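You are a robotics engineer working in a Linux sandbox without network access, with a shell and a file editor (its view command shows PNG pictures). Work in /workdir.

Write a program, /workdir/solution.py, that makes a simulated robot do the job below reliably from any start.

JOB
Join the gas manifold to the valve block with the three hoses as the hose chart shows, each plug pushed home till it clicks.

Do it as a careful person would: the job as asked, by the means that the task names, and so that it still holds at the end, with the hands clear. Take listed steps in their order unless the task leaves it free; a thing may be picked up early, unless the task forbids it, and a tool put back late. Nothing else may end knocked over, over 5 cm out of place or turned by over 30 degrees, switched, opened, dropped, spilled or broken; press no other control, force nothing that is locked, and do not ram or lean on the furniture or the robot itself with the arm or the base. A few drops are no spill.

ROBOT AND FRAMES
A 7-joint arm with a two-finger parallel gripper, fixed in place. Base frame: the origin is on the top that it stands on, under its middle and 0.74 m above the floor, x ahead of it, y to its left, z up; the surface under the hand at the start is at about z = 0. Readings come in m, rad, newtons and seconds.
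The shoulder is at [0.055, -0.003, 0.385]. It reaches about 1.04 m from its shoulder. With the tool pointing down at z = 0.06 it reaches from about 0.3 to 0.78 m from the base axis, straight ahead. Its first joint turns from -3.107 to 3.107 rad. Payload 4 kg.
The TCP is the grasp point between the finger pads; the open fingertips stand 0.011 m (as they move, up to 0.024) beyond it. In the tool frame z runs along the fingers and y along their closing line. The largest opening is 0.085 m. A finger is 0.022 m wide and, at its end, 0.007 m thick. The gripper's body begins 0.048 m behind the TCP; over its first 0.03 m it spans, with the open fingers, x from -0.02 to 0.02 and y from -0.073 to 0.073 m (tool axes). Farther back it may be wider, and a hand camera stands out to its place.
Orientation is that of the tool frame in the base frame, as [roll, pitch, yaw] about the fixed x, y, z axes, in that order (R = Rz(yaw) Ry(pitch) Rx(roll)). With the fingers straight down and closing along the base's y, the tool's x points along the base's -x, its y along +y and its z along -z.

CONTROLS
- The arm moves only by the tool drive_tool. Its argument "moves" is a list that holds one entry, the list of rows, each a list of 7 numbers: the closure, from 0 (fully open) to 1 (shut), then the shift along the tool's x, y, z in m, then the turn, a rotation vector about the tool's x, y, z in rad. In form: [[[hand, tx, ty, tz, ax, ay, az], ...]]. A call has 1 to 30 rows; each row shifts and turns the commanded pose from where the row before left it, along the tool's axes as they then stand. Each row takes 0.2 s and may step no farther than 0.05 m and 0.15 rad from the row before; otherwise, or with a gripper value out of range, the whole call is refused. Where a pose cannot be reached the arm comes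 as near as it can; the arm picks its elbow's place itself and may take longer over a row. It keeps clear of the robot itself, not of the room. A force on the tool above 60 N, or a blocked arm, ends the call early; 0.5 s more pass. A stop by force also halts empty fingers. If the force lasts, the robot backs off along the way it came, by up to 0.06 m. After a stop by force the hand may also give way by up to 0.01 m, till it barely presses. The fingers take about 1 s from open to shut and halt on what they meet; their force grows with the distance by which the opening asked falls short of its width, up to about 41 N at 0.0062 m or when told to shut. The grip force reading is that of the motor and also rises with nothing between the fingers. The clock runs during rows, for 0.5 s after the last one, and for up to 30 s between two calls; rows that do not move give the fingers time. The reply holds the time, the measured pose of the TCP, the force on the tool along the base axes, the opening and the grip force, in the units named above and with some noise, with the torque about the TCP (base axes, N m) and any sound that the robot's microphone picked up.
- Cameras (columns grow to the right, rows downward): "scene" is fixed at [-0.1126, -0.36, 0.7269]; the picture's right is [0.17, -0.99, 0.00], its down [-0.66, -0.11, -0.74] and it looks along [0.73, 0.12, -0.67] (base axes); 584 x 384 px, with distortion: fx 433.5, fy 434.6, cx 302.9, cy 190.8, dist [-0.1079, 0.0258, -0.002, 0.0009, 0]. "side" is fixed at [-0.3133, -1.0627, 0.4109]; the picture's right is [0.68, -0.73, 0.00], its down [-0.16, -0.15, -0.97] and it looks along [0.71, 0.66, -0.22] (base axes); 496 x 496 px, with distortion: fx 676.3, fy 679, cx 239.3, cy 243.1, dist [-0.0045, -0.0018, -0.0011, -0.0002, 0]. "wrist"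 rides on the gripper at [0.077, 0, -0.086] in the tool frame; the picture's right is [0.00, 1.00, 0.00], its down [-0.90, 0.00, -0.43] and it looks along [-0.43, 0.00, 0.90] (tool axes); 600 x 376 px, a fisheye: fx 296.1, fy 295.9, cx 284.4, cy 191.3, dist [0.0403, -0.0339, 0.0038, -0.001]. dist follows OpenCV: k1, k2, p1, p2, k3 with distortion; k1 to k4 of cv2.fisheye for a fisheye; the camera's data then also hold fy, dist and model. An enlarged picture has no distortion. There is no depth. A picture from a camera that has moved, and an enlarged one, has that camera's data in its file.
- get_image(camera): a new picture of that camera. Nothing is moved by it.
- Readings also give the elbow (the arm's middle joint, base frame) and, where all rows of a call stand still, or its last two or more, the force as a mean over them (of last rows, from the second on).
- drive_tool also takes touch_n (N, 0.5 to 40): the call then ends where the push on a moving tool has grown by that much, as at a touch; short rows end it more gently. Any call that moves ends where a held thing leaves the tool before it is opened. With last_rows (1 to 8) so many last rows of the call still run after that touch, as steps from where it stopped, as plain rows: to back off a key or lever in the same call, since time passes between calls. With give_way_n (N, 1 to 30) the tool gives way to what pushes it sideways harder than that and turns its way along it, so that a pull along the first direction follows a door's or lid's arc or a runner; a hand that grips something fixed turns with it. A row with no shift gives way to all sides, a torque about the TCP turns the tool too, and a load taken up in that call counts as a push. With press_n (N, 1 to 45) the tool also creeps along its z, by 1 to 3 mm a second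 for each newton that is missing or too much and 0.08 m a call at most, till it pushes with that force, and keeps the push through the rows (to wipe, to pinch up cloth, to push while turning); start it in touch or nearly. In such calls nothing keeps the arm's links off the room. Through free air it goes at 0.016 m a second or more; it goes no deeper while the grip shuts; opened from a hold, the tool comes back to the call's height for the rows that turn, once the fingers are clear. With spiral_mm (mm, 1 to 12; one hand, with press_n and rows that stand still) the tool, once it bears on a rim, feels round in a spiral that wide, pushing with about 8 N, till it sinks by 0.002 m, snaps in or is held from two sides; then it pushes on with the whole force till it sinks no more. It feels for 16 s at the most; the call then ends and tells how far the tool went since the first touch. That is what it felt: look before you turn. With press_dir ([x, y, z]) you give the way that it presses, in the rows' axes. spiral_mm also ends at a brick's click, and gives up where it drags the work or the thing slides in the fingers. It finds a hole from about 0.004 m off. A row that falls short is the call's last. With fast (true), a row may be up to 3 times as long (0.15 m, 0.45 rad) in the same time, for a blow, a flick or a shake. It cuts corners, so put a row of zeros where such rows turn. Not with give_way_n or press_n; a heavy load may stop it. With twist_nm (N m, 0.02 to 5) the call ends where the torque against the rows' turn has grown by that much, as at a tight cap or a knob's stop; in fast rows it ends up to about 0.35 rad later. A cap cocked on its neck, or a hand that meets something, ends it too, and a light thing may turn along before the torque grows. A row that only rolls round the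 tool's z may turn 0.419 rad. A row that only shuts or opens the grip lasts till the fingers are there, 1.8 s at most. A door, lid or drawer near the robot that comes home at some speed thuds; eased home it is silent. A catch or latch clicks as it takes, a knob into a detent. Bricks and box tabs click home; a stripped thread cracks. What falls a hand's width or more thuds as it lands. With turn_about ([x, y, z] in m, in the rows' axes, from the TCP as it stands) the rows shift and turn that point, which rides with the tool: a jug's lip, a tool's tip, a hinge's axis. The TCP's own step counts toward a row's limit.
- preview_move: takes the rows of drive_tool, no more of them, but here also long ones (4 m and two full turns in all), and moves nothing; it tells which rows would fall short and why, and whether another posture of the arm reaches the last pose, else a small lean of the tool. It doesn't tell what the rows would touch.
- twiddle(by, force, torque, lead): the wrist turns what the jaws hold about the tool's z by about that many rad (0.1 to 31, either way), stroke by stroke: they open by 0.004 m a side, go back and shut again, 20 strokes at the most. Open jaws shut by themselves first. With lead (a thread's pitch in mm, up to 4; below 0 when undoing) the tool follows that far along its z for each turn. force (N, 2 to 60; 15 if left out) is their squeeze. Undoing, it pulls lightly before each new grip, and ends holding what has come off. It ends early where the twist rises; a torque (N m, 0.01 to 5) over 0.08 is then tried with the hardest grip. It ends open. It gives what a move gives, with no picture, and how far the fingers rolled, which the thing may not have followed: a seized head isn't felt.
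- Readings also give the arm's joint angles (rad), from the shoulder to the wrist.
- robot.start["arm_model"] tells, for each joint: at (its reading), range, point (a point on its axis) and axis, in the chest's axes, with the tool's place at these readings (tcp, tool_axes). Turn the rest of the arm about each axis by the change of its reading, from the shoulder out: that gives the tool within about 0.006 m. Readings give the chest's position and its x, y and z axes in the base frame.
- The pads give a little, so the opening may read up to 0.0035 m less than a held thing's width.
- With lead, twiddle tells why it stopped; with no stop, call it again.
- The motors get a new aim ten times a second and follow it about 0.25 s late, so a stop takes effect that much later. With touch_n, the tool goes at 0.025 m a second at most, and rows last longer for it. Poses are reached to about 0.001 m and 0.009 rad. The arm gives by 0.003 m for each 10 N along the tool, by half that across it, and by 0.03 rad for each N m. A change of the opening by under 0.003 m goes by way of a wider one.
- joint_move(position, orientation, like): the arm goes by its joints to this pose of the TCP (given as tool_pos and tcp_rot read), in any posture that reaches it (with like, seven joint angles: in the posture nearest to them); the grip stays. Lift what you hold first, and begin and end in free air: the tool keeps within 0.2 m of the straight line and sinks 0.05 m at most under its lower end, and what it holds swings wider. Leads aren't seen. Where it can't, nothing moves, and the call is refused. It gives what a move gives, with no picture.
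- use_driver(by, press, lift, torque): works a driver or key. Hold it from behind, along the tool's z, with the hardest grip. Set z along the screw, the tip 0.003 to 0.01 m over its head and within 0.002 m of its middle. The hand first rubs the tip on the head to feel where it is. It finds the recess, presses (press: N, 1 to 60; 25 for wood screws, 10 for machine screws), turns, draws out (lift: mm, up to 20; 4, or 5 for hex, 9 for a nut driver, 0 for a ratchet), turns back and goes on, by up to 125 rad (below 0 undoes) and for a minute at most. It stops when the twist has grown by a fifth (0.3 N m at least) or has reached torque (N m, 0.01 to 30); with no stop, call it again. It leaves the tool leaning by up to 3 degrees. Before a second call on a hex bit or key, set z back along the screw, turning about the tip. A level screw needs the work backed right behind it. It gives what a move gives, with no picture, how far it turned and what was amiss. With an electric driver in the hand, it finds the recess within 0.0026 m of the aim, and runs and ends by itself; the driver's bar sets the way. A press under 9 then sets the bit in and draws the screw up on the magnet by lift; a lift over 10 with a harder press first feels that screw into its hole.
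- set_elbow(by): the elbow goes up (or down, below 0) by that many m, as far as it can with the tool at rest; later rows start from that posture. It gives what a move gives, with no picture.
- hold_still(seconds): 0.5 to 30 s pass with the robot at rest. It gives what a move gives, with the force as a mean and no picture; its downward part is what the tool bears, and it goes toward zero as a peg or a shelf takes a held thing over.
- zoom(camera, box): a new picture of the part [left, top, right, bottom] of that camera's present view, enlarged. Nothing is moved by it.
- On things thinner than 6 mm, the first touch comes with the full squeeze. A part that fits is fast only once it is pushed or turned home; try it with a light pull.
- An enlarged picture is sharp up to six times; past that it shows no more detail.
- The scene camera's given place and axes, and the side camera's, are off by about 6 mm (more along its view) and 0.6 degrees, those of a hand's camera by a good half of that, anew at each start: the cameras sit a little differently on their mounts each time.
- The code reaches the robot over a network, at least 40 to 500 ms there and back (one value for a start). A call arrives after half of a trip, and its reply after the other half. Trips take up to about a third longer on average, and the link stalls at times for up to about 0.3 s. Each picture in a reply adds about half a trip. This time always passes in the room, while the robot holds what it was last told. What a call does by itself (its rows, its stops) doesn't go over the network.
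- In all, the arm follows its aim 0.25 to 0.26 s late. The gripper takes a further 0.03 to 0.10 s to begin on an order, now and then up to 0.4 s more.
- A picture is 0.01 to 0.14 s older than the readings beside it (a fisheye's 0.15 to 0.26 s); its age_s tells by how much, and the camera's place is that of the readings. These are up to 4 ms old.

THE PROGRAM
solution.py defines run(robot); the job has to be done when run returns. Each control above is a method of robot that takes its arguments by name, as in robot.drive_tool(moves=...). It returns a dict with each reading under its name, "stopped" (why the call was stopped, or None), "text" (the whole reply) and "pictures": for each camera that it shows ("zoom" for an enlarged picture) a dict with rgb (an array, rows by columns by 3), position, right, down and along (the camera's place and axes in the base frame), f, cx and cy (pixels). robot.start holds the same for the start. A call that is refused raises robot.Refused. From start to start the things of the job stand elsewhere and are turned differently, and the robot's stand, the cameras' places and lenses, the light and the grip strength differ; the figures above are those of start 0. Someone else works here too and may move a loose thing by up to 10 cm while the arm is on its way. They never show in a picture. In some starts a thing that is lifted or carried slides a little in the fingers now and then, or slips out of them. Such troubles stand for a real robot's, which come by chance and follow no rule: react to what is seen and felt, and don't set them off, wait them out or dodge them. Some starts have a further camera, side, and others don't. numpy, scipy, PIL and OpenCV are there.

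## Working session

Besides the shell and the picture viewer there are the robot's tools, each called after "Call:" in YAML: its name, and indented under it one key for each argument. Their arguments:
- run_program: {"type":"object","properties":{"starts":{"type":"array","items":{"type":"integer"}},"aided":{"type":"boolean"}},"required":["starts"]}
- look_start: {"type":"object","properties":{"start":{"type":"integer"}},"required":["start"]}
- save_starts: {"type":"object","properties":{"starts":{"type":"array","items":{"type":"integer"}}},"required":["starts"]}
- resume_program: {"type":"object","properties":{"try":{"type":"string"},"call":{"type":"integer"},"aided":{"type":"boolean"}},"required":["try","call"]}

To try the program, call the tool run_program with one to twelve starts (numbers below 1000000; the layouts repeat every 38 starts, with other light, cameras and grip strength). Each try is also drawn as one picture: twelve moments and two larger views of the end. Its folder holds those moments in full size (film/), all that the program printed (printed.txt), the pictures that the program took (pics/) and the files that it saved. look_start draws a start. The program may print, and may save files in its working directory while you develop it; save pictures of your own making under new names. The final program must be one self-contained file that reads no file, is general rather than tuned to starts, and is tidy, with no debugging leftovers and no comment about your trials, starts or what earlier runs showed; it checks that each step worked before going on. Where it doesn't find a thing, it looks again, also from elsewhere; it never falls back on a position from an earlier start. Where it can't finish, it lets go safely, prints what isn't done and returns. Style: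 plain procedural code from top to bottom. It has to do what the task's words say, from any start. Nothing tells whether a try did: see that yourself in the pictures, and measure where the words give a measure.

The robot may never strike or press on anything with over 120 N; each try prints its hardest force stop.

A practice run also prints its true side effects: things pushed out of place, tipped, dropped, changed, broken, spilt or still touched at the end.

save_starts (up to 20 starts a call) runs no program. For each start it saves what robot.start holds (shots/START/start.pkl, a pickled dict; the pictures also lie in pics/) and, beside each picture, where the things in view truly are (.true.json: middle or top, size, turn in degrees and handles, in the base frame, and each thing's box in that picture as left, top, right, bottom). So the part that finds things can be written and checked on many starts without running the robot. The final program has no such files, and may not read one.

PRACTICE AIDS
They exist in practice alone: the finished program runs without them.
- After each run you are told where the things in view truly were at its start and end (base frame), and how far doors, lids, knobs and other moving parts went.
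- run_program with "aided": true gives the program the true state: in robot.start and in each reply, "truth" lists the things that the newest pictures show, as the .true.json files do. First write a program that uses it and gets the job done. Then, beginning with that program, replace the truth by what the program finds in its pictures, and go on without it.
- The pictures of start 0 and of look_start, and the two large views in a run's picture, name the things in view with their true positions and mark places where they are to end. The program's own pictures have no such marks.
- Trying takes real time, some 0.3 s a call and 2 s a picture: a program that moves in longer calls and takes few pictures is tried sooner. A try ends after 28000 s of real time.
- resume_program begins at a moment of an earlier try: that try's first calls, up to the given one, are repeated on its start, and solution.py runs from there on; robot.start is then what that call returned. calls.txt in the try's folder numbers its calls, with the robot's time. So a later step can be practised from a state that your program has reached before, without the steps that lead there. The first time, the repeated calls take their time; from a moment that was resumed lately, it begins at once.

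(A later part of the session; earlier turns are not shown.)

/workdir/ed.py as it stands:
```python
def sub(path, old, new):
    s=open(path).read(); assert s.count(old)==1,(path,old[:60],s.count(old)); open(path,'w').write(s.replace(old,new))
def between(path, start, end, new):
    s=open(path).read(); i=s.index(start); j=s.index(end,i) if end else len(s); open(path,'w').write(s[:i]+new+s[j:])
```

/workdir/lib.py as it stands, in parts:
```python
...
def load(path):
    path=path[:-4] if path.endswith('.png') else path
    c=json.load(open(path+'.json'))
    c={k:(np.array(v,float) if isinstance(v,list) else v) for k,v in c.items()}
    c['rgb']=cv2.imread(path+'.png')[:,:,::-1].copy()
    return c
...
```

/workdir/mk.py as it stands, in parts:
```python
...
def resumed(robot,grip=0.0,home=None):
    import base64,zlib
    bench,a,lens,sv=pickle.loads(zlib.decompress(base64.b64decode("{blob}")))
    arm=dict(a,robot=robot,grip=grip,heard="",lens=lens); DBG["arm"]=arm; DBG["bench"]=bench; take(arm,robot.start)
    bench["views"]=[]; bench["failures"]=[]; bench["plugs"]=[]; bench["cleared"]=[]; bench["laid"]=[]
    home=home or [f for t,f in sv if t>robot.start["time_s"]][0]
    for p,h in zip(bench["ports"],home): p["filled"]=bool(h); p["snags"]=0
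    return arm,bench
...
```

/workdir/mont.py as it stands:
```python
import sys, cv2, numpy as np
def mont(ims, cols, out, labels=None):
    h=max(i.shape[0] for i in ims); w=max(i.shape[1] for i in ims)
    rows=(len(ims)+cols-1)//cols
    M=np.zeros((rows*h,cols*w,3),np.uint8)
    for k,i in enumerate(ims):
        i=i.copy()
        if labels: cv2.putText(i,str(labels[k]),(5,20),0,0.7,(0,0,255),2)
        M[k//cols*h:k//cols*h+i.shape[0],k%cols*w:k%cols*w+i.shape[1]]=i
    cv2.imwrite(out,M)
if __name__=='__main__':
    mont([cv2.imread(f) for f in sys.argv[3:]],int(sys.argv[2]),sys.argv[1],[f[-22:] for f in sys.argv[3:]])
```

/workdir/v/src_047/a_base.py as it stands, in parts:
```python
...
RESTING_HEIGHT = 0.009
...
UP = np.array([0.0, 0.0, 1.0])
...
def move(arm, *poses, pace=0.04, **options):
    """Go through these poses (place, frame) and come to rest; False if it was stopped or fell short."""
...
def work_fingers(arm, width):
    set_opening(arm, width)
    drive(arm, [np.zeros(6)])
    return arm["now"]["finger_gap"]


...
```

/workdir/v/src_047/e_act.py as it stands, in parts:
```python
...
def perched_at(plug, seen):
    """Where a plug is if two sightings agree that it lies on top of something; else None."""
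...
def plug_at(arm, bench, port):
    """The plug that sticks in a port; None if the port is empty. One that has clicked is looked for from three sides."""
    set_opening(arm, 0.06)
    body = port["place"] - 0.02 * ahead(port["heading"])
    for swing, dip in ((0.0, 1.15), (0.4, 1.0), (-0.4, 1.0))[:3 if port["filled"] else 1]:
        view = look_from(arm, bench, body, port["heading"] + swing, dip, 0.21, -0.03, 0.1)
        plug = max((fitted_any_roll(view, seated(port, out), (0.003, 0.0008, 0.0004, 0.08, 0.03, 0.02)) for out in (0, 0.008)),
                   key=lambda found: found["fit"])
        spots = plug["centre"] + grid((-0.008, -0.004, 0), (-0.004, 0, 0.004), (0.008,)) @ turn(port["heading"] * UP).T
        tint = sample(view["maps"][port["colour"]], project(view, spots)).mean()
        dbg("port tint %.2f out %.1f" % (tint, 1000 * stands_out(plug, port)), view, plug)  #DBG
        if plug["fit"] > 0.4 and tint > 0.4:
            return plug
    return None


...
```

View /workdir/v/m.png

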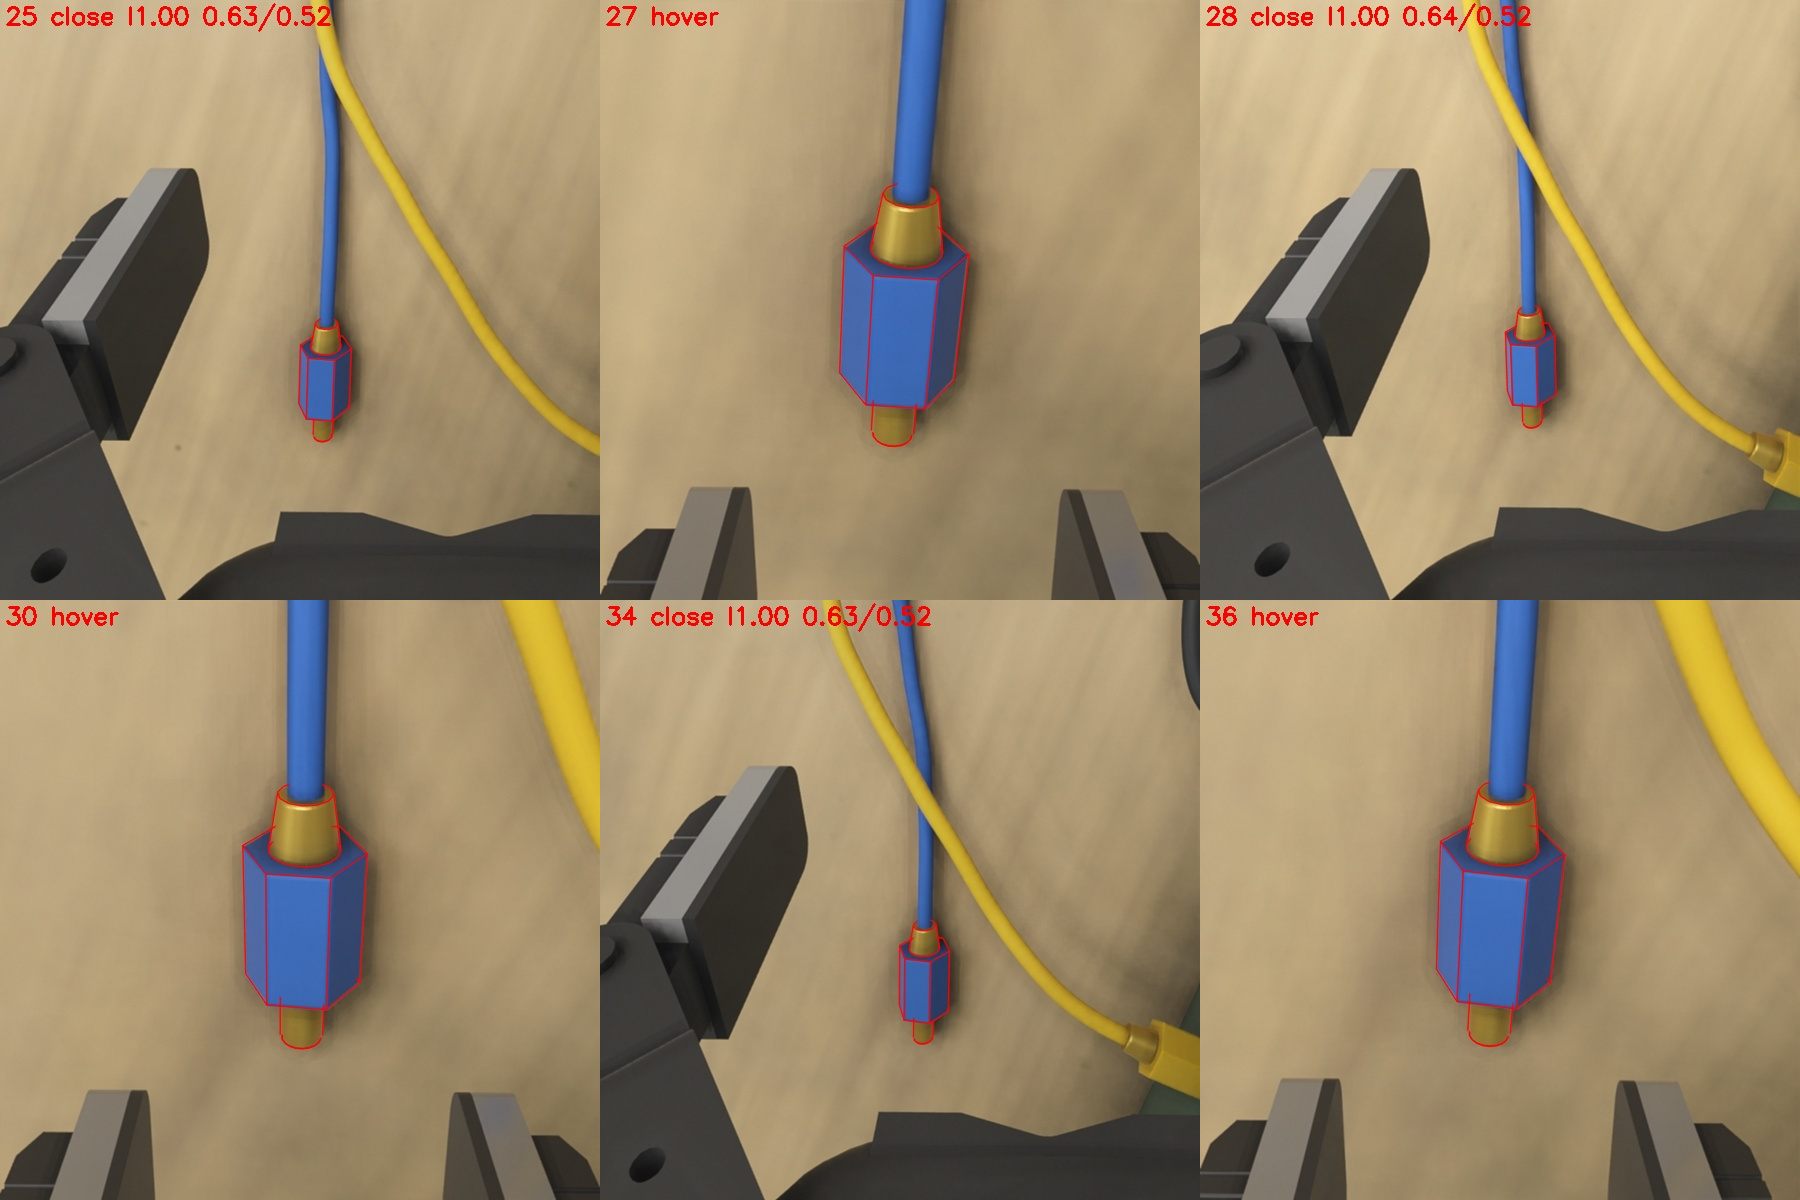

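```bash
cd /workdir && cat > t21.py <<'E'
import glob,pickle,numpy as np
rows=[]
for d in sorted(glob.glob('runs/03[4-9]_start*')+glob.glob('runs/04*_start*')):
    try: log=pickle.load(open(d+'/data.pkl','rb'))[0]
    except Exception as e: continue
    for a,b in zip(log,log[1:]):
        if b[1]=='hover' and a[1].split()[0] in('take','park'):
            eye,oe=a[2]['eye'],b[2]['eye']; p,s=a[3],b[3]
            S=np.column_stack([p['centre']-eye,oe-s['centre']]); sh=np.linalg.lstsq(S,oe-eye,rcond=None)[0]
            c=eye+sh[0]*S[:,0]; miss=np.linalg.norm(eye+S@sh-oe)
            ang=np.degrees(np.arccos(-S[:,0]@S[:,1]/np.linalg.norm(S[:,0])/np.linalg.norm(S[:,1])))
            flat=lambda e,q: e+(q-e)*(0.009-e[2])/(q[2]-e[2])
            gap=np.linalg.norm(flat(eye,p['centre'])-flat(oe,s['centre']))
            rows.append((d[5:],b[0],1000*(c[2]-0.009),1000*miss,ang,1000*gap,p['fit'],s['fit'],1000*(s['centre'][2]-0.009),np.degrees(np.arcsin(s['axes'][2,0]))))
r=np.array([x[2:] for x in rows]); print(len(r)); 
for q in (1,10,50,90,99): print(q,np.percentile(r,q,axis=0).round(2))
for x in sorted(rows,key=lambda x:-x[2])[:28]: print(x[0],x[1],'h %.1f miss %.1f ang %.0f gap %.1f fit %.2f %.2f dz %.1f pitch %.0f'%x[2:])
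E
python3 t21.py
```

```text
292
1 [-1.34  0.    9.34  0.07  0.46  0.25 -2.34 -9.84]
10 [ 0.11  0.03 22.91  0.2   0.59  0.66 -1.74 -2.14]
50 [ 0.74  0.2  33.29  0.56  0.63  0.7  -0.52  0.19]
90 [ 1.83  0.52 34.43  1.11  0.66  0.72  0.13  0.69]
99 [14.99  4.96 38.05 11.38  0.68  0.73  6.99 10.4 ]
035_start118 50 h 15.8 miss 0.2 ang 36 gap 11.6 fit 0.62 0.66 dz 7.0 pitch 11
035_start118 54 h 15.7 miss 0.1 ang 35 gap 11.4 fit 0.62 0.65 dz 7.1 pitch 11
035_start118 60 h 15.5 miss 0.2 ang 35 gap 11.2 fit 0.62 0.67 dz 7.9 pitch 10
035_start118 43 h 14.9 miss 0.0 ang 38 gap 11.4 fit 0.63 0.65 dz 6.5 pitch 11
037_start118 3 h 14.4 miss 0.0 ang 38 gap 11.0 fit 0.62 0.66 dz 7.0 pitch 10
038_start118 11 h 12.9 miss 0.4 ang 42 gap 12.1 fit 0.44 0.37 dz 5.0 pitch -15
047_start181 30 h 7.7 miss 0.8 ang 11 gap 2.0 fit 0.64 0.71 dz 0.1 pitch 0
047_start181 33 h 7.4 miss 0.7 ang 10 gap 1.7 fit 0.64 0.71 dz -0.2 pitch 0
047_start181 27 h 7.1 miss 0.9 ang 9 gap 1.7 fit 0.63 0.71 dz -0.2 pitch -0
047_start181 36 h 7.0 miss 1.0 ang 10 gap 1.9 fit 0.63 0.70 dz -0.2 pitch 0
047_start173 22 h 4.4 miss 0.6 ang 11 gap 1.2 fit 0.64 0.73 dz 1.0 pitch -10
035_start109 18 h 3.5 miss 0.2 ang 12 gap 1.0 fit 0.60 0.72 dz 0.3 pitch -6
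047_start181 23 h 3.5 miss 0.0 ang 18 gap 1.3 fit 0.60 0.70 dz -0.3 pitch 0
035_start105 29 h 3.5 miss 0.5 ang 35 gap 2.5 fit 0.56 0.65 dz 2.1 pitch -13
035_start105 23 h 3.3 miss 0.5 ang 8 gap 0.9 fit 0.63 0.71 dz -0.2 pitch -0
034_start117 22 h 3.2 miss 0.3 ang 20 gap 1.3 fit 0.65 0.73 dz 1.1 pitch -9
034_start96 22 h 2.9 miss 0.9 ang 33 gap 2.1 fit 0.63 0.71 dz 0.8 pitch -8
040_start147 57 h 2.9 miss 5.6 ang 33 gap 5.9 fit 0.49 0.26 dz 1.9 pitch -3
035_start109 26 h 2.7 miss 0.2 ang 34 gap 1.8 fit 0.60 0.69 dz -0.6 pitch -10
034_start104 22 h 2.7 miss 0.5 ang 15 gap 0.9 fit 0.60 0.71 dz -0.6 pitch -0
035_start127 26 h 2.4 miss 0.2 ang 16 gap 0.9 fit 0.58 0.69 dz -0.4 pitch -0
040_start134 22 h 2.3 miss 0.1 ang 34 gap 1.6 fit 0.62 0.69 dz 0.4 pitch -7
035_start107 14 h 2.3 miss 0.0 ang 34 gap 1.6 fit 0.60 0.67 dz -0.5 pitch -5
034_start126 11 h 2.2 miss 0.5 ang 9 gap 0.7 fit 0.67 0.73 dz -0.4 pitch -0
035_start118 33 h 2.1 miss 0.0 ang 33 gap 1.4 fit 0.63 0.70 dz 0.7 pitch -5
040_start165 27 h 2.0 miss 0.1 ang 15 gap 0.6 fit 0.61 0.71 dz -0.5 pitch 0
040_start165 23 h 1.9 miss 0.1 ang 25 gap 1.0 fit 0.59 0.69 dz -0.4 pitch 0
035_start123 17 h 1.9 miss 0.2 ang 34 gap 1.3 fit 0.68 0.73 dz -1.0 pitch -4
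```

```bash
cd /workdir && python3 - <<'E'
import cv2
from mont import mont
mont([cv2.imread(f'runs/047_start194/d{n:03d}.jpg') for n in (42,43,44,45,47,48)],3,'v/m.png')
E
python3 - <<'E'
import glob,re,ast,numpy as np
seen={}
for d in sorted(glob.glob('/workdir/runs/0[34]*_start*')):
    try: L=open(d+'/replies.txt').read().splitlines()
    except: continue
    if not L[0].startswith('0.0'): continue
    seen[d[-12:]]=L[0][:95]+' -> '+L[1][:30]+L[1].split('|')[-1][:40]
for k,v in seen.items():
    p=ast.literal_eval(re.search(r' p(\[.*?\])',v)[1])
    if p[0]<0.1 or 'block' in v: print(k,v)
E
```

```text
/030_start51 0.0 p[0.098, 0.466, 0.388] f[0.0, -1.0, 0.0] g0.0853 j[1.43, 0.4, -0.08, 1.42, 0.03, 1.33, 1.63 -> 1.2 p[0.098, 0.465, 0.43] f[0. None
/030_start69 0.0 p[0.029, 0.504, 0.297] f[0.0, 0.0, -0.0] g0.0851 j[1.54, 0.56, -0.14, 1.46, 0.08, 1.13, 1.4 -> 1.6 p[0.028, 0.504, 0.43] f[-0 None
035_start109 0.0 p[-0.068, 0.455, 0.332] f[1.0, -0.0, -1.0] g0.0852 j[1.7, 0.46, -0.21, 1.52, 0.1, 1.18, 1.2 -> 1.9 p[-0.068, 0.455, 0.43] f[- None
040_start134 0.0 p[-0.142, -0.438, 0.338] f[-1.0, -0.0, -1.0] g0.0852 j[-1.96, 0.46, 0.07, 1.48, -0.04, 1.2, -> 1.4 p[-0.142, -0.437, 0.428] f None
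047_start185 0.0 p[-0.078, 0.368, 0.394] f[-0.0, 0.0, 1.0] g0.0853 j[1.5, 0.27, -0.55, 1.63, 0.14, 1.28, 1.0 -> 0.8 p[-0.078, 0.368, 0.394] f[ stopped in row 1: the arm was blocked (
```

View /workdir/v/m.png

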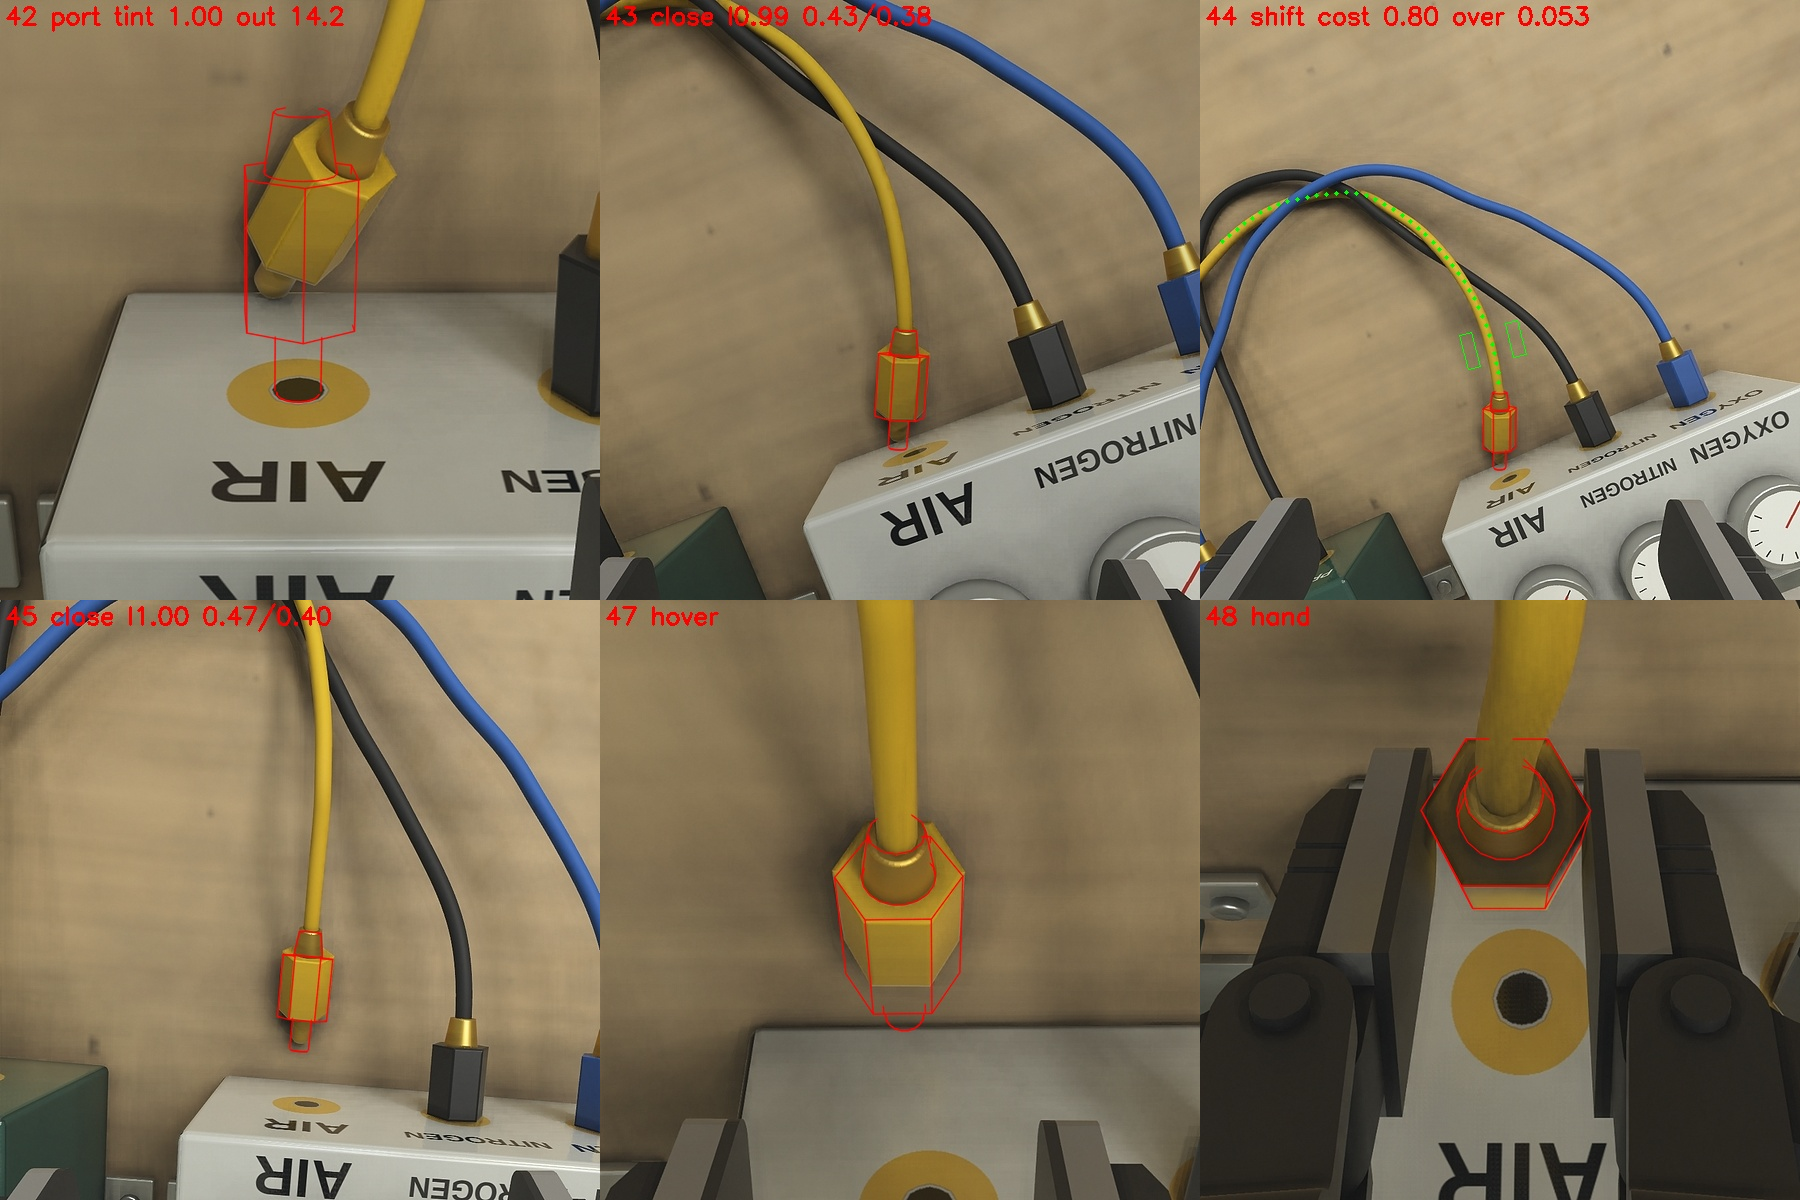

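```bash
cd /workdir && python3 - <<'E'
from ed import *
between('src/e_act.py','def perched_at','def pick_up','''def perched_at(plug, seen):
    """Where a plug is if two sightings from different sides agree that it lies on top of something; else None."""
    eye, other_eye = plug["view"]["eye"], seen["view"]["eye"]
    sights = np.column_stack([plug["centre"] - eye, seen["centre"] - other_eye])
    sights /= np.linalg.norm(sights, axis=0)
    reach, other_reach = np.linalg.lstsq(sights * [1, -1], other_eye - eye, rcond=None)[0]
    centre, other_centre = eye + reach * sights[:, 0], other_eye + other_reach * sights[:, 1]
    agree = sights[:, 0] @ sights[:, 1] < np.cos(0.4) and np.linalg.norm(centre - other_centre) < 0.0015
    return centre if agree and 0.006 < centre[2] - RESTING_HEIGHT < 0.022 else None


''')
E
cat > t22.py <<'E'
from dev import *
import pickle
for d,ns in (('035_start118',(43,50)),('047_start181',(27,30,23))):
    log=pickle.load(open(f'runs/{d}/data.pkl','rb'))[0]
    for a,b in zip(log,log[1:]):
        if b[0] in ns: print(d,b[0],perched_at(dict(a[3],view=a[2]),dict(b[3],view=b[2])))
E
python3 t22.py
awk '$2>655 && $2<690' runs/047_start194/calls.txt | tr '\n' ';'
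cat > v/b6.py <<'E'
def run(robot):
    arm,bench=resumed(robot,grip=1-0.002/0.085,home=[1,1,0,1,1,1])
    ims=[]
    def snap():
        ims.append(np.uint8(robot.get_image(camera="wrist")["pictures"]["wrist"]["rgb"])[:,:,::-1])
        print(arm["place"].round(3),arm["now"]["force"],arm["now"]["finger_gap"],arm["now"].get("heard"))
    snap()
    work_fingers(arm, min(arm["now"]["finger_gap"] + 0.012, 0.04)); snap()
    move(arm, (arm["place"] + 0.02 * UP, arm["frame"])); snap()
    work_fingers(arm, 0.06); snap()
    for _ in range(5):
        move(arm,(arm["place"]+0.028*UP,arm["frame"]),touch_n=4); snap()
    cv2.imwrite("all.png",np.vstack([np.hstack(ims[i:i+3]) for i in (0,3,6)]))
E
python3 mk.py runs/047_start194 v/b6.py
```

```text
035_start118 43 [ 0.60423719 -0.15904266  0.02393655]
035_start118 50 [ 0.57433422 -0.20418509  0.02476922]
047_start181 23 None
047_start181 27 None
047_start181 30 None
339 655.5 s drive_tool;340 656.6 s drive_tool;341 659.7 s drive_tool;342 669.6 s drive_tool;343 671.9 s drive_tool;344 677.5 s drive_tool;345 678.6 s drive_tool;346 680.1 s drive_tool;347 686.5 s drive_tool;348 689.1 s drive_tool;
```

Call:
resume_program:
  try: "047_start194"
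  call: 343

```text
start 194: the program ran to its end; ended at 688 s after 17 calls; force stops 0; side effects: none; picture: runs/048_start194/film.png
truly, at the start (base frame, m): blue hose middle [0.702, -0.32, 0.004]; blue plug middle [0.625, -0.198, 0.009], turned 12.0 degrees; blue plug middle [0.722, -0.177, 0.009], turned 12.0 degrees; black hose middle [0.418, -0.314, 0.004]; black plug middle [0.4, -0.171, 0.009], turned -13.0 degrees; black plug middle [0.498, -0.193, 0.009], turned -14.0 degrees; yellow hose middle [0.533, -0.26, 0.007]; yellow plug middle [0.446, -0.144, 0.01], turned 20.0 degrees; yellow plug middle [0.551, -0.114, 0.009], turned 12.0 degrees
truly, at the end (base frame, m): blue hose middle [0.581, -0.209, 0.029]; blue plug middle [0.436, -0.092, 0.045], turned 2.0 degrees; blue plug middle [0.724, -0.092, 0.045], turned -2.0 degrees; black hose middle [0.601, -0.219, 0.022]; black plug middle [0.491, -0.092, 0.045], turned 2.0 degrees; black plug middle [0.67, -0.092, 0.045], turned 1.0 degrees; yellow hose middle [0.645, -0.229, 0.024]; yellow plug middle [0.502, -0.134, 0.012], turned 32.0 degrees; yellow plug middle [0.779, -0.092, 0.045], turned -2.0 degrees; hose chart middle [0.575, 0.128, 0.161], turned -1.0 degrees
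[ 0.622 -0.214  0.027] [1.2, 1.3, 0.0] 0.0046 None
[ 0.621 -0.215  0.028] [-0.1, 0.9, 0.2] 0.0159 None
[ 0.622 -0.216  0.047] [0.0, 0.6, 1.3] 0.0159 None
[ 0.622 -0.215  0.046] [0.2, 1.0, 0.3] 0.0601 None
[ 0.622 -0.214  0.074] [-0.8, 1.0, -0.2] 0.0601 None
[ 0.623 -0.214  0.103] [0.0, 0.8, -0.8] 0.0601 None
[ 0.623 -0.213  0.13 ] [-0.4, 0.4, -0.6] 0.0601 None
[ 0.621 -0.213  0.158] [-0.4, 0.2, -0.2] 0.0601 None
[ 0.621 -0.213  0.187] [0.1, -0.2, -0.3] 0.0601 None
```

View /workdir/runs/048_start194/all.png

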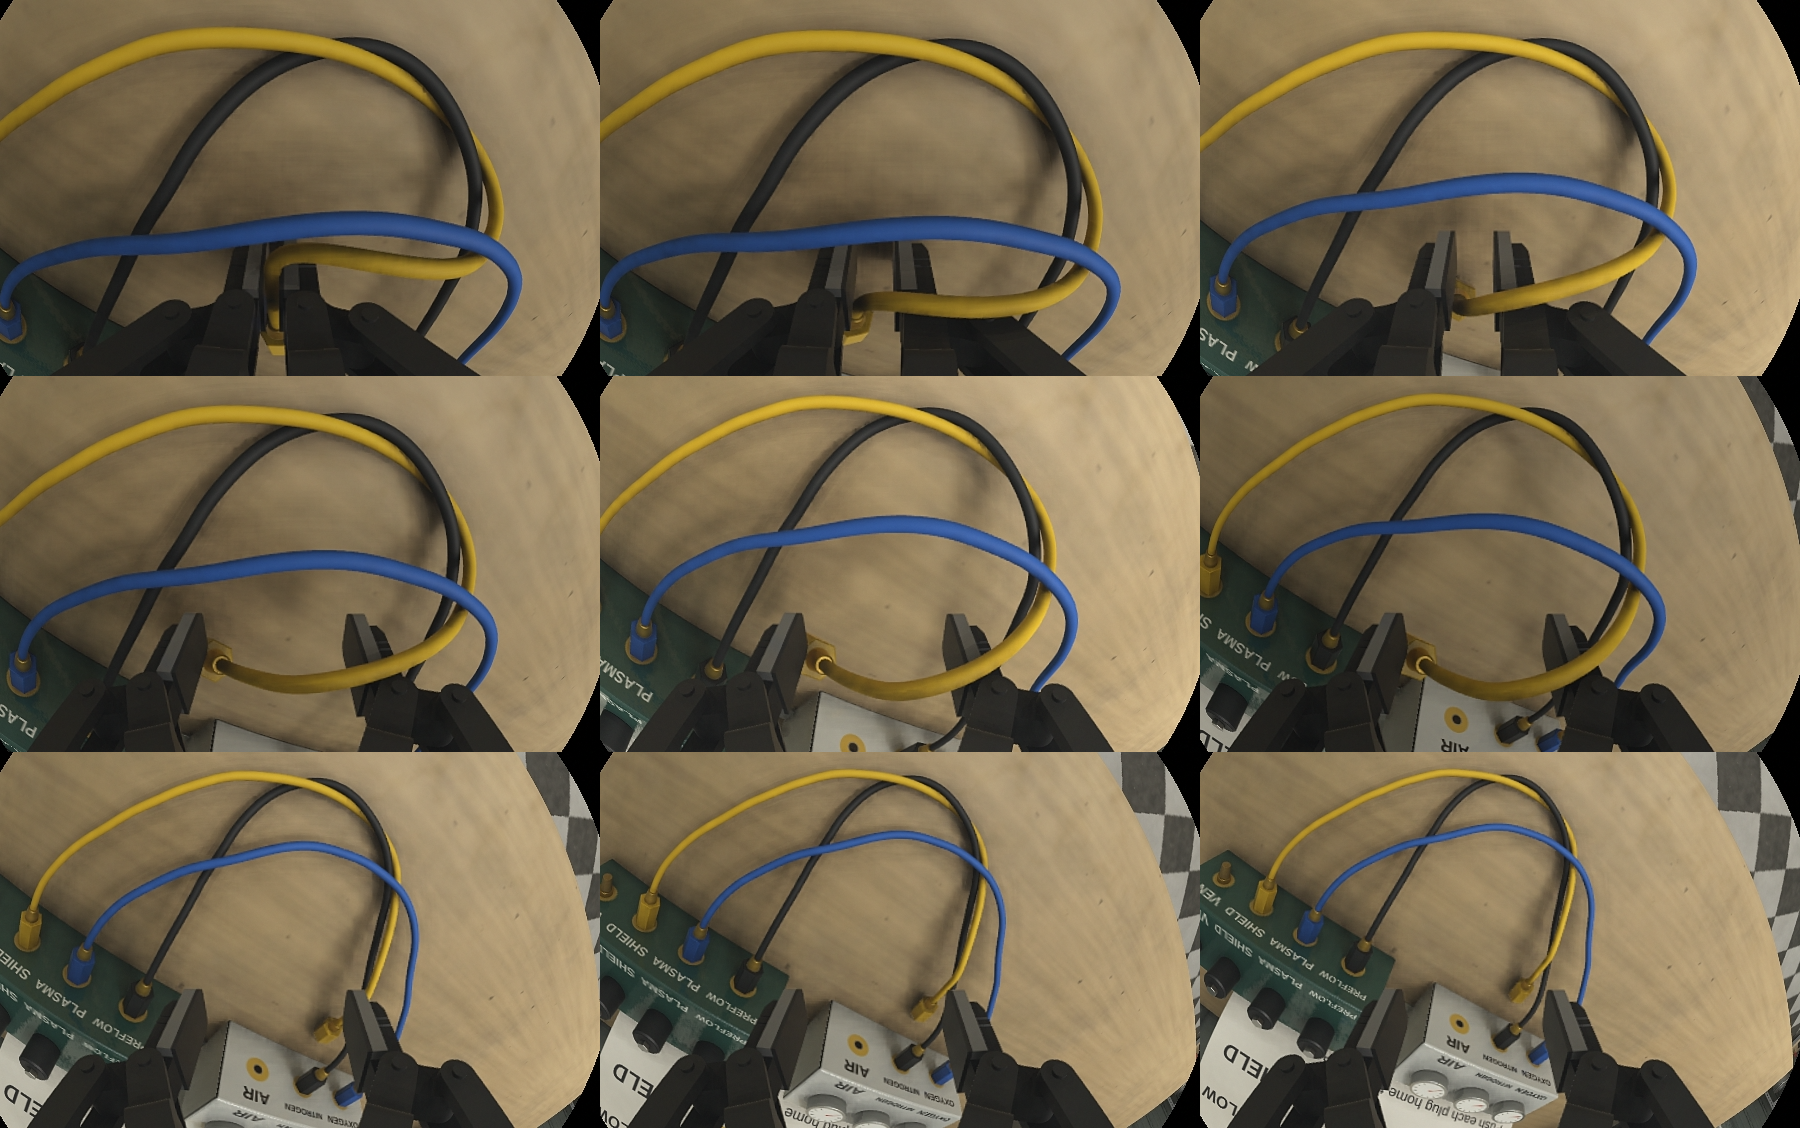

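```bash
cd /workdir && python3 - <<'E'
from ed import *
sub('src/e_act.py','''    for swing, dip in ((0.0, 1.15), (0.4, 1.0), (-0.4, 1.0))[:3 if port["filled"] else 1]:
''','''    sides = [(0.0, 1.15), (0.4, 1.0), (-0.4, 1.0)] if port["filled"] else [(0.0, 1.15)]
    for swing, dip in sides:
''')
E
python3 build.py final && python3 lint.py; grep -n -i "dbg\|debug\|open(\|pickle\|truth\|imwrite" solution.py; grep -n "#" solution.py | grep -v -- "-----"; rm -rf v/src_049 && cp -r src v/src_049 && cp solution.py v/final_049.py; md5sum solution.py
```

```text
1384 lines
unused ['run']
move undefined {'pace'}
joint_move unused locals {None}
longest 130 0 False False
13:# The hose chart, and the ports of each block from left to right.
17:# The blocks.
24:# The plugs and hoses.
35:# The robot.
47:PUSH = 25  # newtons
48:SNAG = 6  # newtons; a plug that is home holds little more
486:             (right, heading, (-0.022, -0.117, -1), (0, -0.103, 0.052)),  # the vent
487:             (middle, heading, (0.11, -0.3, -1), (0.4, 0.3, 0.2)),  # the chart, which leans back
489:             (np.zeros(3), 0.0, (-0.13, -0.22, -1), (0.13, 0.22, 0.12))]  # the robot's stand
1116:    # One picture tells the distance poorly, so a small change along the line of sight doesn't count.
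62030f5765ac6f2306d1710213baf4ca  solution.py
```

Call:
run_program:
  starts: [177,178,179,180,183,184,186,187,188,189,190,191]

```text
start 177: the program ran to its end; ended at 526 s after 251 calls; force stops 0; side effects: none; picture: runs/049_start177/film.png
truly, at the start (base frame, m): blue hose middle [0.718, -0.369, 0.004]; blue plug middle [0.642, -0.246, 0.009], turned 11.0 degrees; blue plug middle [0.74, -0.227, 0.009], turned 11.0 degrees; black hose middle [0.344, -0.281, 0.004]; black plug middle [0.385, -0.143, 0.009], turned -37.0 degrees; black plug middle [0.471, -0.206, 0.009], turned -40.0 degrees; yellow hose middle [0.465, -0.27, 0.006]; yellow plug middle [0.455, -0.131, 0.009], turned -18.0 degrees; yellow plug middle [0.561, -0.154, 0.009], turned -23.0 degrees; hose chart middle [0.553, 0.16, 0.161], turned 2.0 degrees
truly, at the end (base frame, m): blue hose middle [0.582, -0.208, 0.029]; blue plug middle [0.435, -0.091, 0.045], turned 1.0 degrees; blue plug middle [0.725, -0.092, 0.045], turned -1.0 degrees; black hose middle [0.583, -0.222, 0.024]; black plug middle [0.49, -0.091, 0.045], turned 1.0 degrees; black plug middle [0.67, -0.092, 0.045], turned -1.0 degrees; yellow hose middle [0.654, -0.216, 0.027]; yellow plug middle [0.545, -0.092, 0.045], turned 1.0 degrees; yellow plug middle [0.779, -0.092, 0.045], turned -2.0 degrees; hose chart middle [0.553, 0.16, 0.161], turned 2.0 degrees
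All six plugs are home.

start 178: the program ran to its end; ended at 584 s after 269 calls; force stops 0; side effects: none; picture: runs/049_start178/film.png
truly, at the start (base frame, m): blue hose middle [0.726, -0.282, 0.004]; blue plug middle [0.684, -0.144, 0.009], turned -3.0 degrees; blue plug middle [0.784, -0.149, 0.009], turned -3.0 degrees; black hose middle [0.42, -0.234, 0.007]; black plug middle [0.303, -0.163, 0.009], turned 36.0 degrees; black plug middle [0.368, -0.096, 0.009], turned 39.0 degrees; yellow hose middle [0.466, -0.209, 0.004]; yellow plug middle [0.468, -0.064, 0.009], turned -22.0 degrees; yellow plug middle [0.56, -0.101, 0.009], turned -18.0 degrees
truly, at the end (base frame, m): blue hose middle [0.491, -0.157, 0.026]; blue plug middle [0.336, -0.041, 0.045], turned 2.0 degrees; blue plug middle [0.624, -0.042, 0.045], turned -2.0 degrees; black hose middle [0.496, -0.17, 0.026]; black plug middle [0.39, -0.042, 0.045], turned 1.0 degrees; black plug middle [0.57, -0.042, 0.045], turned -1.0 degrees; yellow hose middle [0.535, -0.16, 0.027]; yellow plug middle [0.445, -0.041, 0.045], turned -1.0 degrees; yellow plug middle [0.679, -0.042, 0.045], turned -1.0 degrees; hose chart middle [0.56, 0.207, 0.161], turned 1.0 degrees
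All six plugs are home.

start 179: the program ran to its end; ended at 576 s after 323 calls; force stops 0; side effects: none; picture: runs/049_start179/film.png
truly, at the start (base frame, m): blue hose middle [0.893, -0.255, 0.004]; blue plug middle [0.779, -0.167, 0.009], turned 32.0 degrees; blue plug middle [0.864, -0.114, 0.009], turned 32.0 degrees; black hose middle [0.44, -0.302, 0.004]; black plug middle [0.342, -0.196, 0.009], turned 22.0 degrees; black plug middle [0.435, -0.158, 0.009], turned 22.0 degrees; yellow hose middle [0.596, -0.287, 0.004]; yellow plug middle [0.526, -0.161, 0.009], turned 9.0 degrees; yellow plug middle [0.624, -0.145, 0.009], turned 9.0 degrees
truly, at the end (base frame, m): blue hose middle [0.579, -0.208, 0.028]; blue plug middle [0.435, -0.091, 0.045], turned 1.0 degrees; blue plug middle [0.725, -0.091, 0.045], turned -1.0 degrees; black hose middle [0.58, -0.221, 0.021]; black plug middle [0.49, -0.091, 0.045], turned 0.0 degrees; black plug middle [0.67, -0.091, 0.045], turned -1.0 degrees; yellow hose middle [0.663, -0.217, 0.026]; yellow plug middle [0.545, -0.091, 0.045], turned 0.0 degrees; yellow plug middle [0.78, -0.091, 0.045], turned -1.0 degrees; hose chart middle [0.635, 0.147, 0.161], turned -4.0 degrees
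All six plugs are home.

start 180: the program ran to its end; ended at 467 s after 247 calls; force stops 0; side effects: none; picture: runs/049_start180/film.png
truly, at the start (base frame, m): blue hose middle [0.632, 0.522, 0.004]; blue plug middle [0.498, 0.577, 0.009], turned 48.0 degrees; blue plug middle [0.566, 0.651, 0.009], turned 48.0 degrees; black hose middle [0.226, 0.262, 0.004]; black plug middle [0.126, 0.366, 0.009], turned 24.0 degrees; black plug middle [0.217, 0.406, 0.009], turned 24.0 degrees; yellow hose middle [0.471, 0.459, 0.004]; yellow plug middle [0.343, 0.526, 0.009], turned 42.0 degrees; yellow plug middle [0.417, 0.593, 0.009], turned 42.0 degrees; hose chart middle [0.227, 0.757, 0.161], turned 47.0 degrees
truly, at the end (base frame, m): blue hose middle [0.382, 0.441, 0.029]; blue plug middle [0.196, 0.42, 0.045], turned 46.0 degrees; blue plug middle [0.4, 0.624, 0.045], turned 43.0 degrees; black hose middle [0.402, 0.446, 0.023]; black plug middle [0.235, 0.459, 0.045], turned 46.0 degrees; black plug middle [0.362, 0.586, 0.044], turned 45.0 degrees; yellow hose middle [0.425, 0.479, 0.03]; yellow plug middle [0.273, 0.498, 0.045], turned 44.0 degrees; yellow plug middle [0.439, 0.664, 0.045], turned 44.0 degrees; hose chart middle [0.227, 0.757, 0.161], turned 47.0 degrees
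All six plugs are home.

start 183: the program ran to its end; ended at 509 s after 259 calls; force stops 0; side effects: none; picture: runs/049_start183/film.png
truly, at the start (base frame, m): blue hose middle [0.523, 0.58, 0.004]; blue plug middle [0.4, 0.656, 0.009], turned 38.0 degrees; blue plug middle [0.479, 0.718, 0.009], turned 38.0 degrees; black hose middle [0.3, 0.261, 0.006]; black plug middle [0.167, 0.317, 0.009], turned 47.0 degrees; black plug middle [0.236, 0.393, 0.009], turned 45.0 degrees; yellow hose middle [0.304, 0.37, 0.004]; yellow plug middle [0.18, 0.434, 0.009], turned 39.0 degrees; yellow plug middle [0.249, 0.508, 0.009], turned 42.0 degrees; hose chart middle [0.033, 0.667, 0.161], turned 46.0 degrees
truly, at the end (base frame, m): blue hose middle [0.309, 0.44, 0.023]; blue plug middle [0.125, 0.42, 0.045], turned 46.0 degrees; blue plug middle [0.329, 0.624, 0.045], turned 43.0 degrees; black hose middle [0.321, 0.432, 0.024]; black plug middle [0.164, 0.459, 0.045], turned 46.0 degrees; black plug middle [0.291, 0.585, 0.045], turned 45.0 degrees; yellow hose middle [0.373, 0.491, 0.026]; yellow plug middle [0.202, 0.498, 0.045], turned 45.0 degrees; yellow plug middle [0.369, 0.663, 0.045], turned 44.0 degrees; hose chart middle [0.033, 0.667, 0.161], turned 46.0 degrees
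All six plugs are home.

start 184: the program ran to its end; ended at 655 s after 337 calls; force stops 0; side effects: none; picture: runs/049_start184/film.png
truly, at the start (base frame, m): blue hose middle [0.681, 0.433, 0.004]; blue plug middle [0.556, 0.504, 0.009], turned 40.0 degrees; blue plug middle [0.632, 0.569, 0.009], turned 40.0 degrees; black hose middle [0.456, 0.19, 0.006]; black plug middle [0.333, 0.268, 0.009], turned 39.0 degrees; black plug middle [0.418, 0.329, 0.01], turned 36.0 degrees; yellow hose middle [0.495, 0.319, 0.004]; yellow plug middle [0.394, 0.42, 0.009], turned 24.0 degrees; yellow plug middle [0.484, 0.463, 0.009], turned 25.0 degrees; hose chart middle [0.173, 0.578, 0.161], turned 45.0 degrees
truly, at the end (base frame, m): blue hose middle [0.45, 0.37, 0.023]; blue plug middle [0.266, 0.349, 0.045], turned 45.0 degrees; blue plug middle [0.471, 0.554, 0.045], turned 44.0 degrees; black hose middle [0.46, 0.373, 0.043]; black plug middle [0.305, 0.388, 0.045], turned 45.0 degrees; black plug middle [0.432, 0.515, 0.045], turned -136.0 degrees; yellow hose middle [0.506, 0.415, 0.023]; yellow plug middle [0.344, 0.427, 0.045], turned 45.0 degrees; yellow plug middle [0.51, 0.593, 0.045], turned 45.0 degrees; hose chart middle [0.173, 0.578, 0.161], turned 45.0 degrees
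All six plugs are home.

start 186: the program ran to its end; ended at 609 s after 298 calls; force stops 0; side effects: none; picture: runs/049_start186/film.png
truly, at the start (base frame, m): blue hose middle [0.772, -0.2, 0.004]; blue plug middle [0.698, -0.076, 0.009], turned 11.0 degrees; blue plug middle [0.796, -0.058, 0.009], turned 11.0 degrees; black hose middle [0.323, -0.042, 0.004]; black plug middle [0.342, 0.101, 0.009], turned -28.0 degrees; black plug middle [0.431, 0.055, 0.009], turned -28.0 degrees; yellow hose middle [0.533, -0.047, 0.004]; yellow plug middle [0.511, 0.095, 0.009], turned -12.0 degrees; yellow plug middle [0.609, 0.076, 0.009], turned -11.0 degrees
truly, at the end (base frame, m): blue hose middle [0.633, -0.007, 0.028]; blue plug middle [0.485, 0.109, 0.045], turned 0.0 degrees; blue plug middle [0.775, 0.109, 0.045], turned 0.0 degrees; black hose middle [0.633, -0.021, 0.024]; black plug middle [0.54, 0.109, 0.045], turned 1.0 degrees; black plug middle [0.72, 0.109, 0.045], turned -1.0 degrees; yellow hose middle [0.704, -0.016, 0.027]; yellow plug middle [0.595, 0.109, 0.045], turned 0.0 degrees; yellow plug middle [0.83, 0.109, 0.045], turned -2.0 degrees; hose chart middle [0.68, 0.339, 0.161], turned 0.0 degrees
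All six plugs are home.

start 187: the program ran to its end; ended at 495 s after 267 calls; force stops 0; side effects: none; picture: runs/049_start187/film.png
truly, at the start (base frame, m): blue hose middle [0.798, -0.306, 0.004]; blue plug middle [0.712, -0.19, 0.009], turned 16.0 degrees; blue plug middle [0.808, -0.162, 0.009], turned 16.0 degrees; black hose middle [0.43, -0.2, 0.004]; black plug middle [0.364, -0.075, 0.009], turned 8.0 degrees; black plug middle [0.463, -0.057, 0.009], turned 8.0 degrees; yellow hose middle [0.555, -0.254, 0.004]; yellow plug middle [0.547, -0.107, 0.009], turned -15.0 degrees; yellow plug middle [0.641, -0.14, 0.009], turned -18.0 degrees; hose chart middle [0.601, 0.206, 0.161], turned -3.0 degrees
truly, at the end (base frame, m): blue hose middle [0.591, -0.157, 0.027]; blue plug middle [0.436, -0.042, 0.045], turned 2.0 degrees; blue plug middle [0.724, -0.042, 0.045], turned -2.0 degrees; black hose middle [0.595, -0.17, 0.026]; black plug middle [0.49, -0.042, 0.045], turned 1.0 degrees; black plug middle [0.67, -0.042, 0.045], turned 0.0 degrees; yellow hose middle [0.635, -0.16, 0.026]; yellow plug middle [0.545, -0.041, 0.045], turned -1.0 degrees; yellow plug middle [0.779, -0.042, 0.045], turned -2.0 degrees; hose chart middle [0.601, 0.206, 0.161], turned -3.0 degrees
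All six plugs are home.

start 188: the program ran to its end; ended at 388 s after 225 calls; force stops 0; side effects: none; picture: runs/049_start188/film.png
truly, at the start (base frame, m): blue hose middle [0.592, -0.318, 0.006]; blue plug middle [0.582, -0.174, 0.009], turned -13.0 degrees; blue plug middle [0.67, -0.2, 0.009], turned -14.0 degrees; black hose middle [0.362, -0.253, 0.004]; black plug middle [0.313, -0.117, 0.009], turned 0.0 degrees; black plug middle [0.413, -0.118, 0.009], turned 0.0 degrees; yellow hose middle [0.572, -0.293, 0.004]; yellow plug middle [0.525, -0.157, 0.009], turned 0.0 degrees; yellow plug middle [0.625, -0.157, 0.009], turned -1.0 degrees; hose chart middle [0.502, 0.158, 0.161], turned 2.0 degrees
truly, at the end (base frame, m): blue hose middle [0.53, -0.207, 0.025]; blue plug middle [0.385, -0.091, 0.045], turned 1.0 degrees; blue plug middle [0.675, -0.091, 0.045], turned -1.0 degrees; black hose middle [0.53, -0.221, 0.024]; black plug middle [0.44, -0.091, 0.045], turned 1.0 degrees; black plug middle [0.62, -0.092, 0.045], turned 0.0 degrees; yellow hose middle [0.612, -0.216, 0.023]; yellow plug middle [0.495, -0.091, 0.045], turned 0.0 degrees; yellow plug middle [0.73, -0.092, 0.045], turned -1.0 degrees; hose chart middle [0.502, 0.158, 0.161], turned 2.0 degrees
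All six plugs are home.

start 189: the program ran to its end; ended at 666 s after 389 calls; force stops 0; side effects: none; picture: runs/049_start189/film.png
truly, at the start (base frame, m): blue hose middle [0.862, -0.28, 0.004]; blue plug middle [0.748, -0.191, 0.009], turned 32.0 degrees; blue plug middle [0.834, -0.138, 0.009], turned 32.0 degrees; black hose middle [0.424, -0.293, 0.004]; black plug middle [0.368, -0.161, 0.009], turned 3.0 degrees; black plug middle [0.468, -0.156, 0.009], turned 3.0 degrees; yellow hose middle [0.619, -0.343, 0.004]; yellow plug middle [0.521, -0.238, 0.009], turned 23.0 degrees; yellow plug middle [0.613, -0.199, 0.009], turned 23.0 degrees; hose chart middle [0.607, 0.15, 0.161], turned -1.0 degrees
truly, at the end (base frame, m): blue hose middle [0.529, -0.208, 0.027]; blue plug middle [0.385, -0.091, 0.045], turned 1.0 degrees; blue plug middle [0.675, -0.092, 0.045], turned -1.0 degrees; black hose middle [0.529, -0.221, 0.021]; black plug middle [0.44, -0.092, 0.045], turned 1.0 degrees; black plug middle [0.62, -0.092, 0.045], turned -1.0 degrees; yellow hose middle [0.612, -0.217, 0.025]; yellow plug middle [0.495, -0.091, 0.045], turned 0.0 degrees; yellow plug middle [0.729, -0.092, 0.045], turned -2.0 degrees; hose chart middle [0.607, 0.15, 0.161], turned -1.0 degrees
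All six plugs are home.

start 190: the program ran to its end; ended at 494 s after 289 calls; force stops 0; side effects: none; picture: runs/049_start190/film.png
truly, at the start (base frame, m): blue hose middle [0.746, -0.274, 0.004]; blue plug middle [0.703, -0.136, 0.009], turned -3.0 degrees; blue plug middle [0.803, -0.141, 0.009], turned -3.0 degrees; black hose middle [0.323, -0.304, 0.004]; black plug middle [0.278, -0.167, 0.009], turned -2.0 degrees; black plug middle [0.378, -0.171, 0.009], turned -2.0 degrees; yellow hose middle [0.481, -0.294, 0.004]; yellow plug middle [0.487, -0.15, 0.009], turned -23.0 degrees; yellow plug middle [0.579, -0.188, 0.009], turned -23.0 degrees
truly, at the end (base frame, m): blue hose middle [0.485, -0.208, 0.026]; blue plug middle [0.335, -0.091, 0.045], turned 1.0 degrees; blue plug middle [0.624, -0.092, 0.045], turned -2.0 degrees; black hose middle [0.462, -0.22, 0.027]; black plug middle [0.39, -0.092, 0.046], turned 1.0 degrees; black plug middle [0.569, -0.092, 0.045], turned -2.0 degrees; yellow hose middle [0.572, -0.216, 0.025]; yellow plug middle [0.445, -0.091, 0.045], turned 0.0 degrees; yellow plug middle [0.68, -0.092, 0.045], turned -1.0 degrees; hose chart middle [0.601, 0.127, 0.161], turned -2.0 degrees
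All six plugs are home.

start 191: the program ran to its end; ended at 532 s after 229 calls; force stops 0; side effects: none; picture: runs/049_start191/film.png
truly, at the start (base frame, m): blue hose middle [0.721, -0.338, 0.004]; blue plug middle [0.689, -0.197, 0.009], turned -7.0 degrees; blue plug middle [0.788, -0.21, 0.009], turned -7.0 degrees; black hose middle [0.256, -0.313, 0.004]; black plug middle [0.282, -0.171, 0.009], turned -31.0 degrees; black plug middle [0.368, -0.222, 0.009], turned -31.0 degrees; yellow hose middle [0.506, -0.313, 0.004]; yellow plug middle [0.514, -0.169, 0.009], turned -23.0 degrees; yellow plug middle [0.606, -0.209, 0.009], turned -23.0 degrees; hose chart middle [0.504, 0.09, 0.161], turned -3.0 degrees
truly, at the end (base frame, m): blue hose middle [0.54, -0.257, 0.027]; blue plug middle [0.385, -0.141, 0.045], turned 1.0 degrees; blue plug middle [0.674, -0.142, 0.045], turned -2.0 degrees; black hose middle [0.545, -0.27, 0.027]; black plug middle [0.44, -0.142, 0.045], turned 1.0 degrees; black plug middle [0.62, -0.142, 0.045], turned -1.0 degrees; yellow hose middle [0.585, -0.26, 0.027]; yellow plug middle [0.495, -0.141, 0.045], turned -1.0 degrees; yellow plug middle [0.729, -0.142, 0.045], turned -2.0 degrees; hose chart middle [0.504, 0.09, 0.161], turned -3.0 degrees
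All six plugs are home.
```

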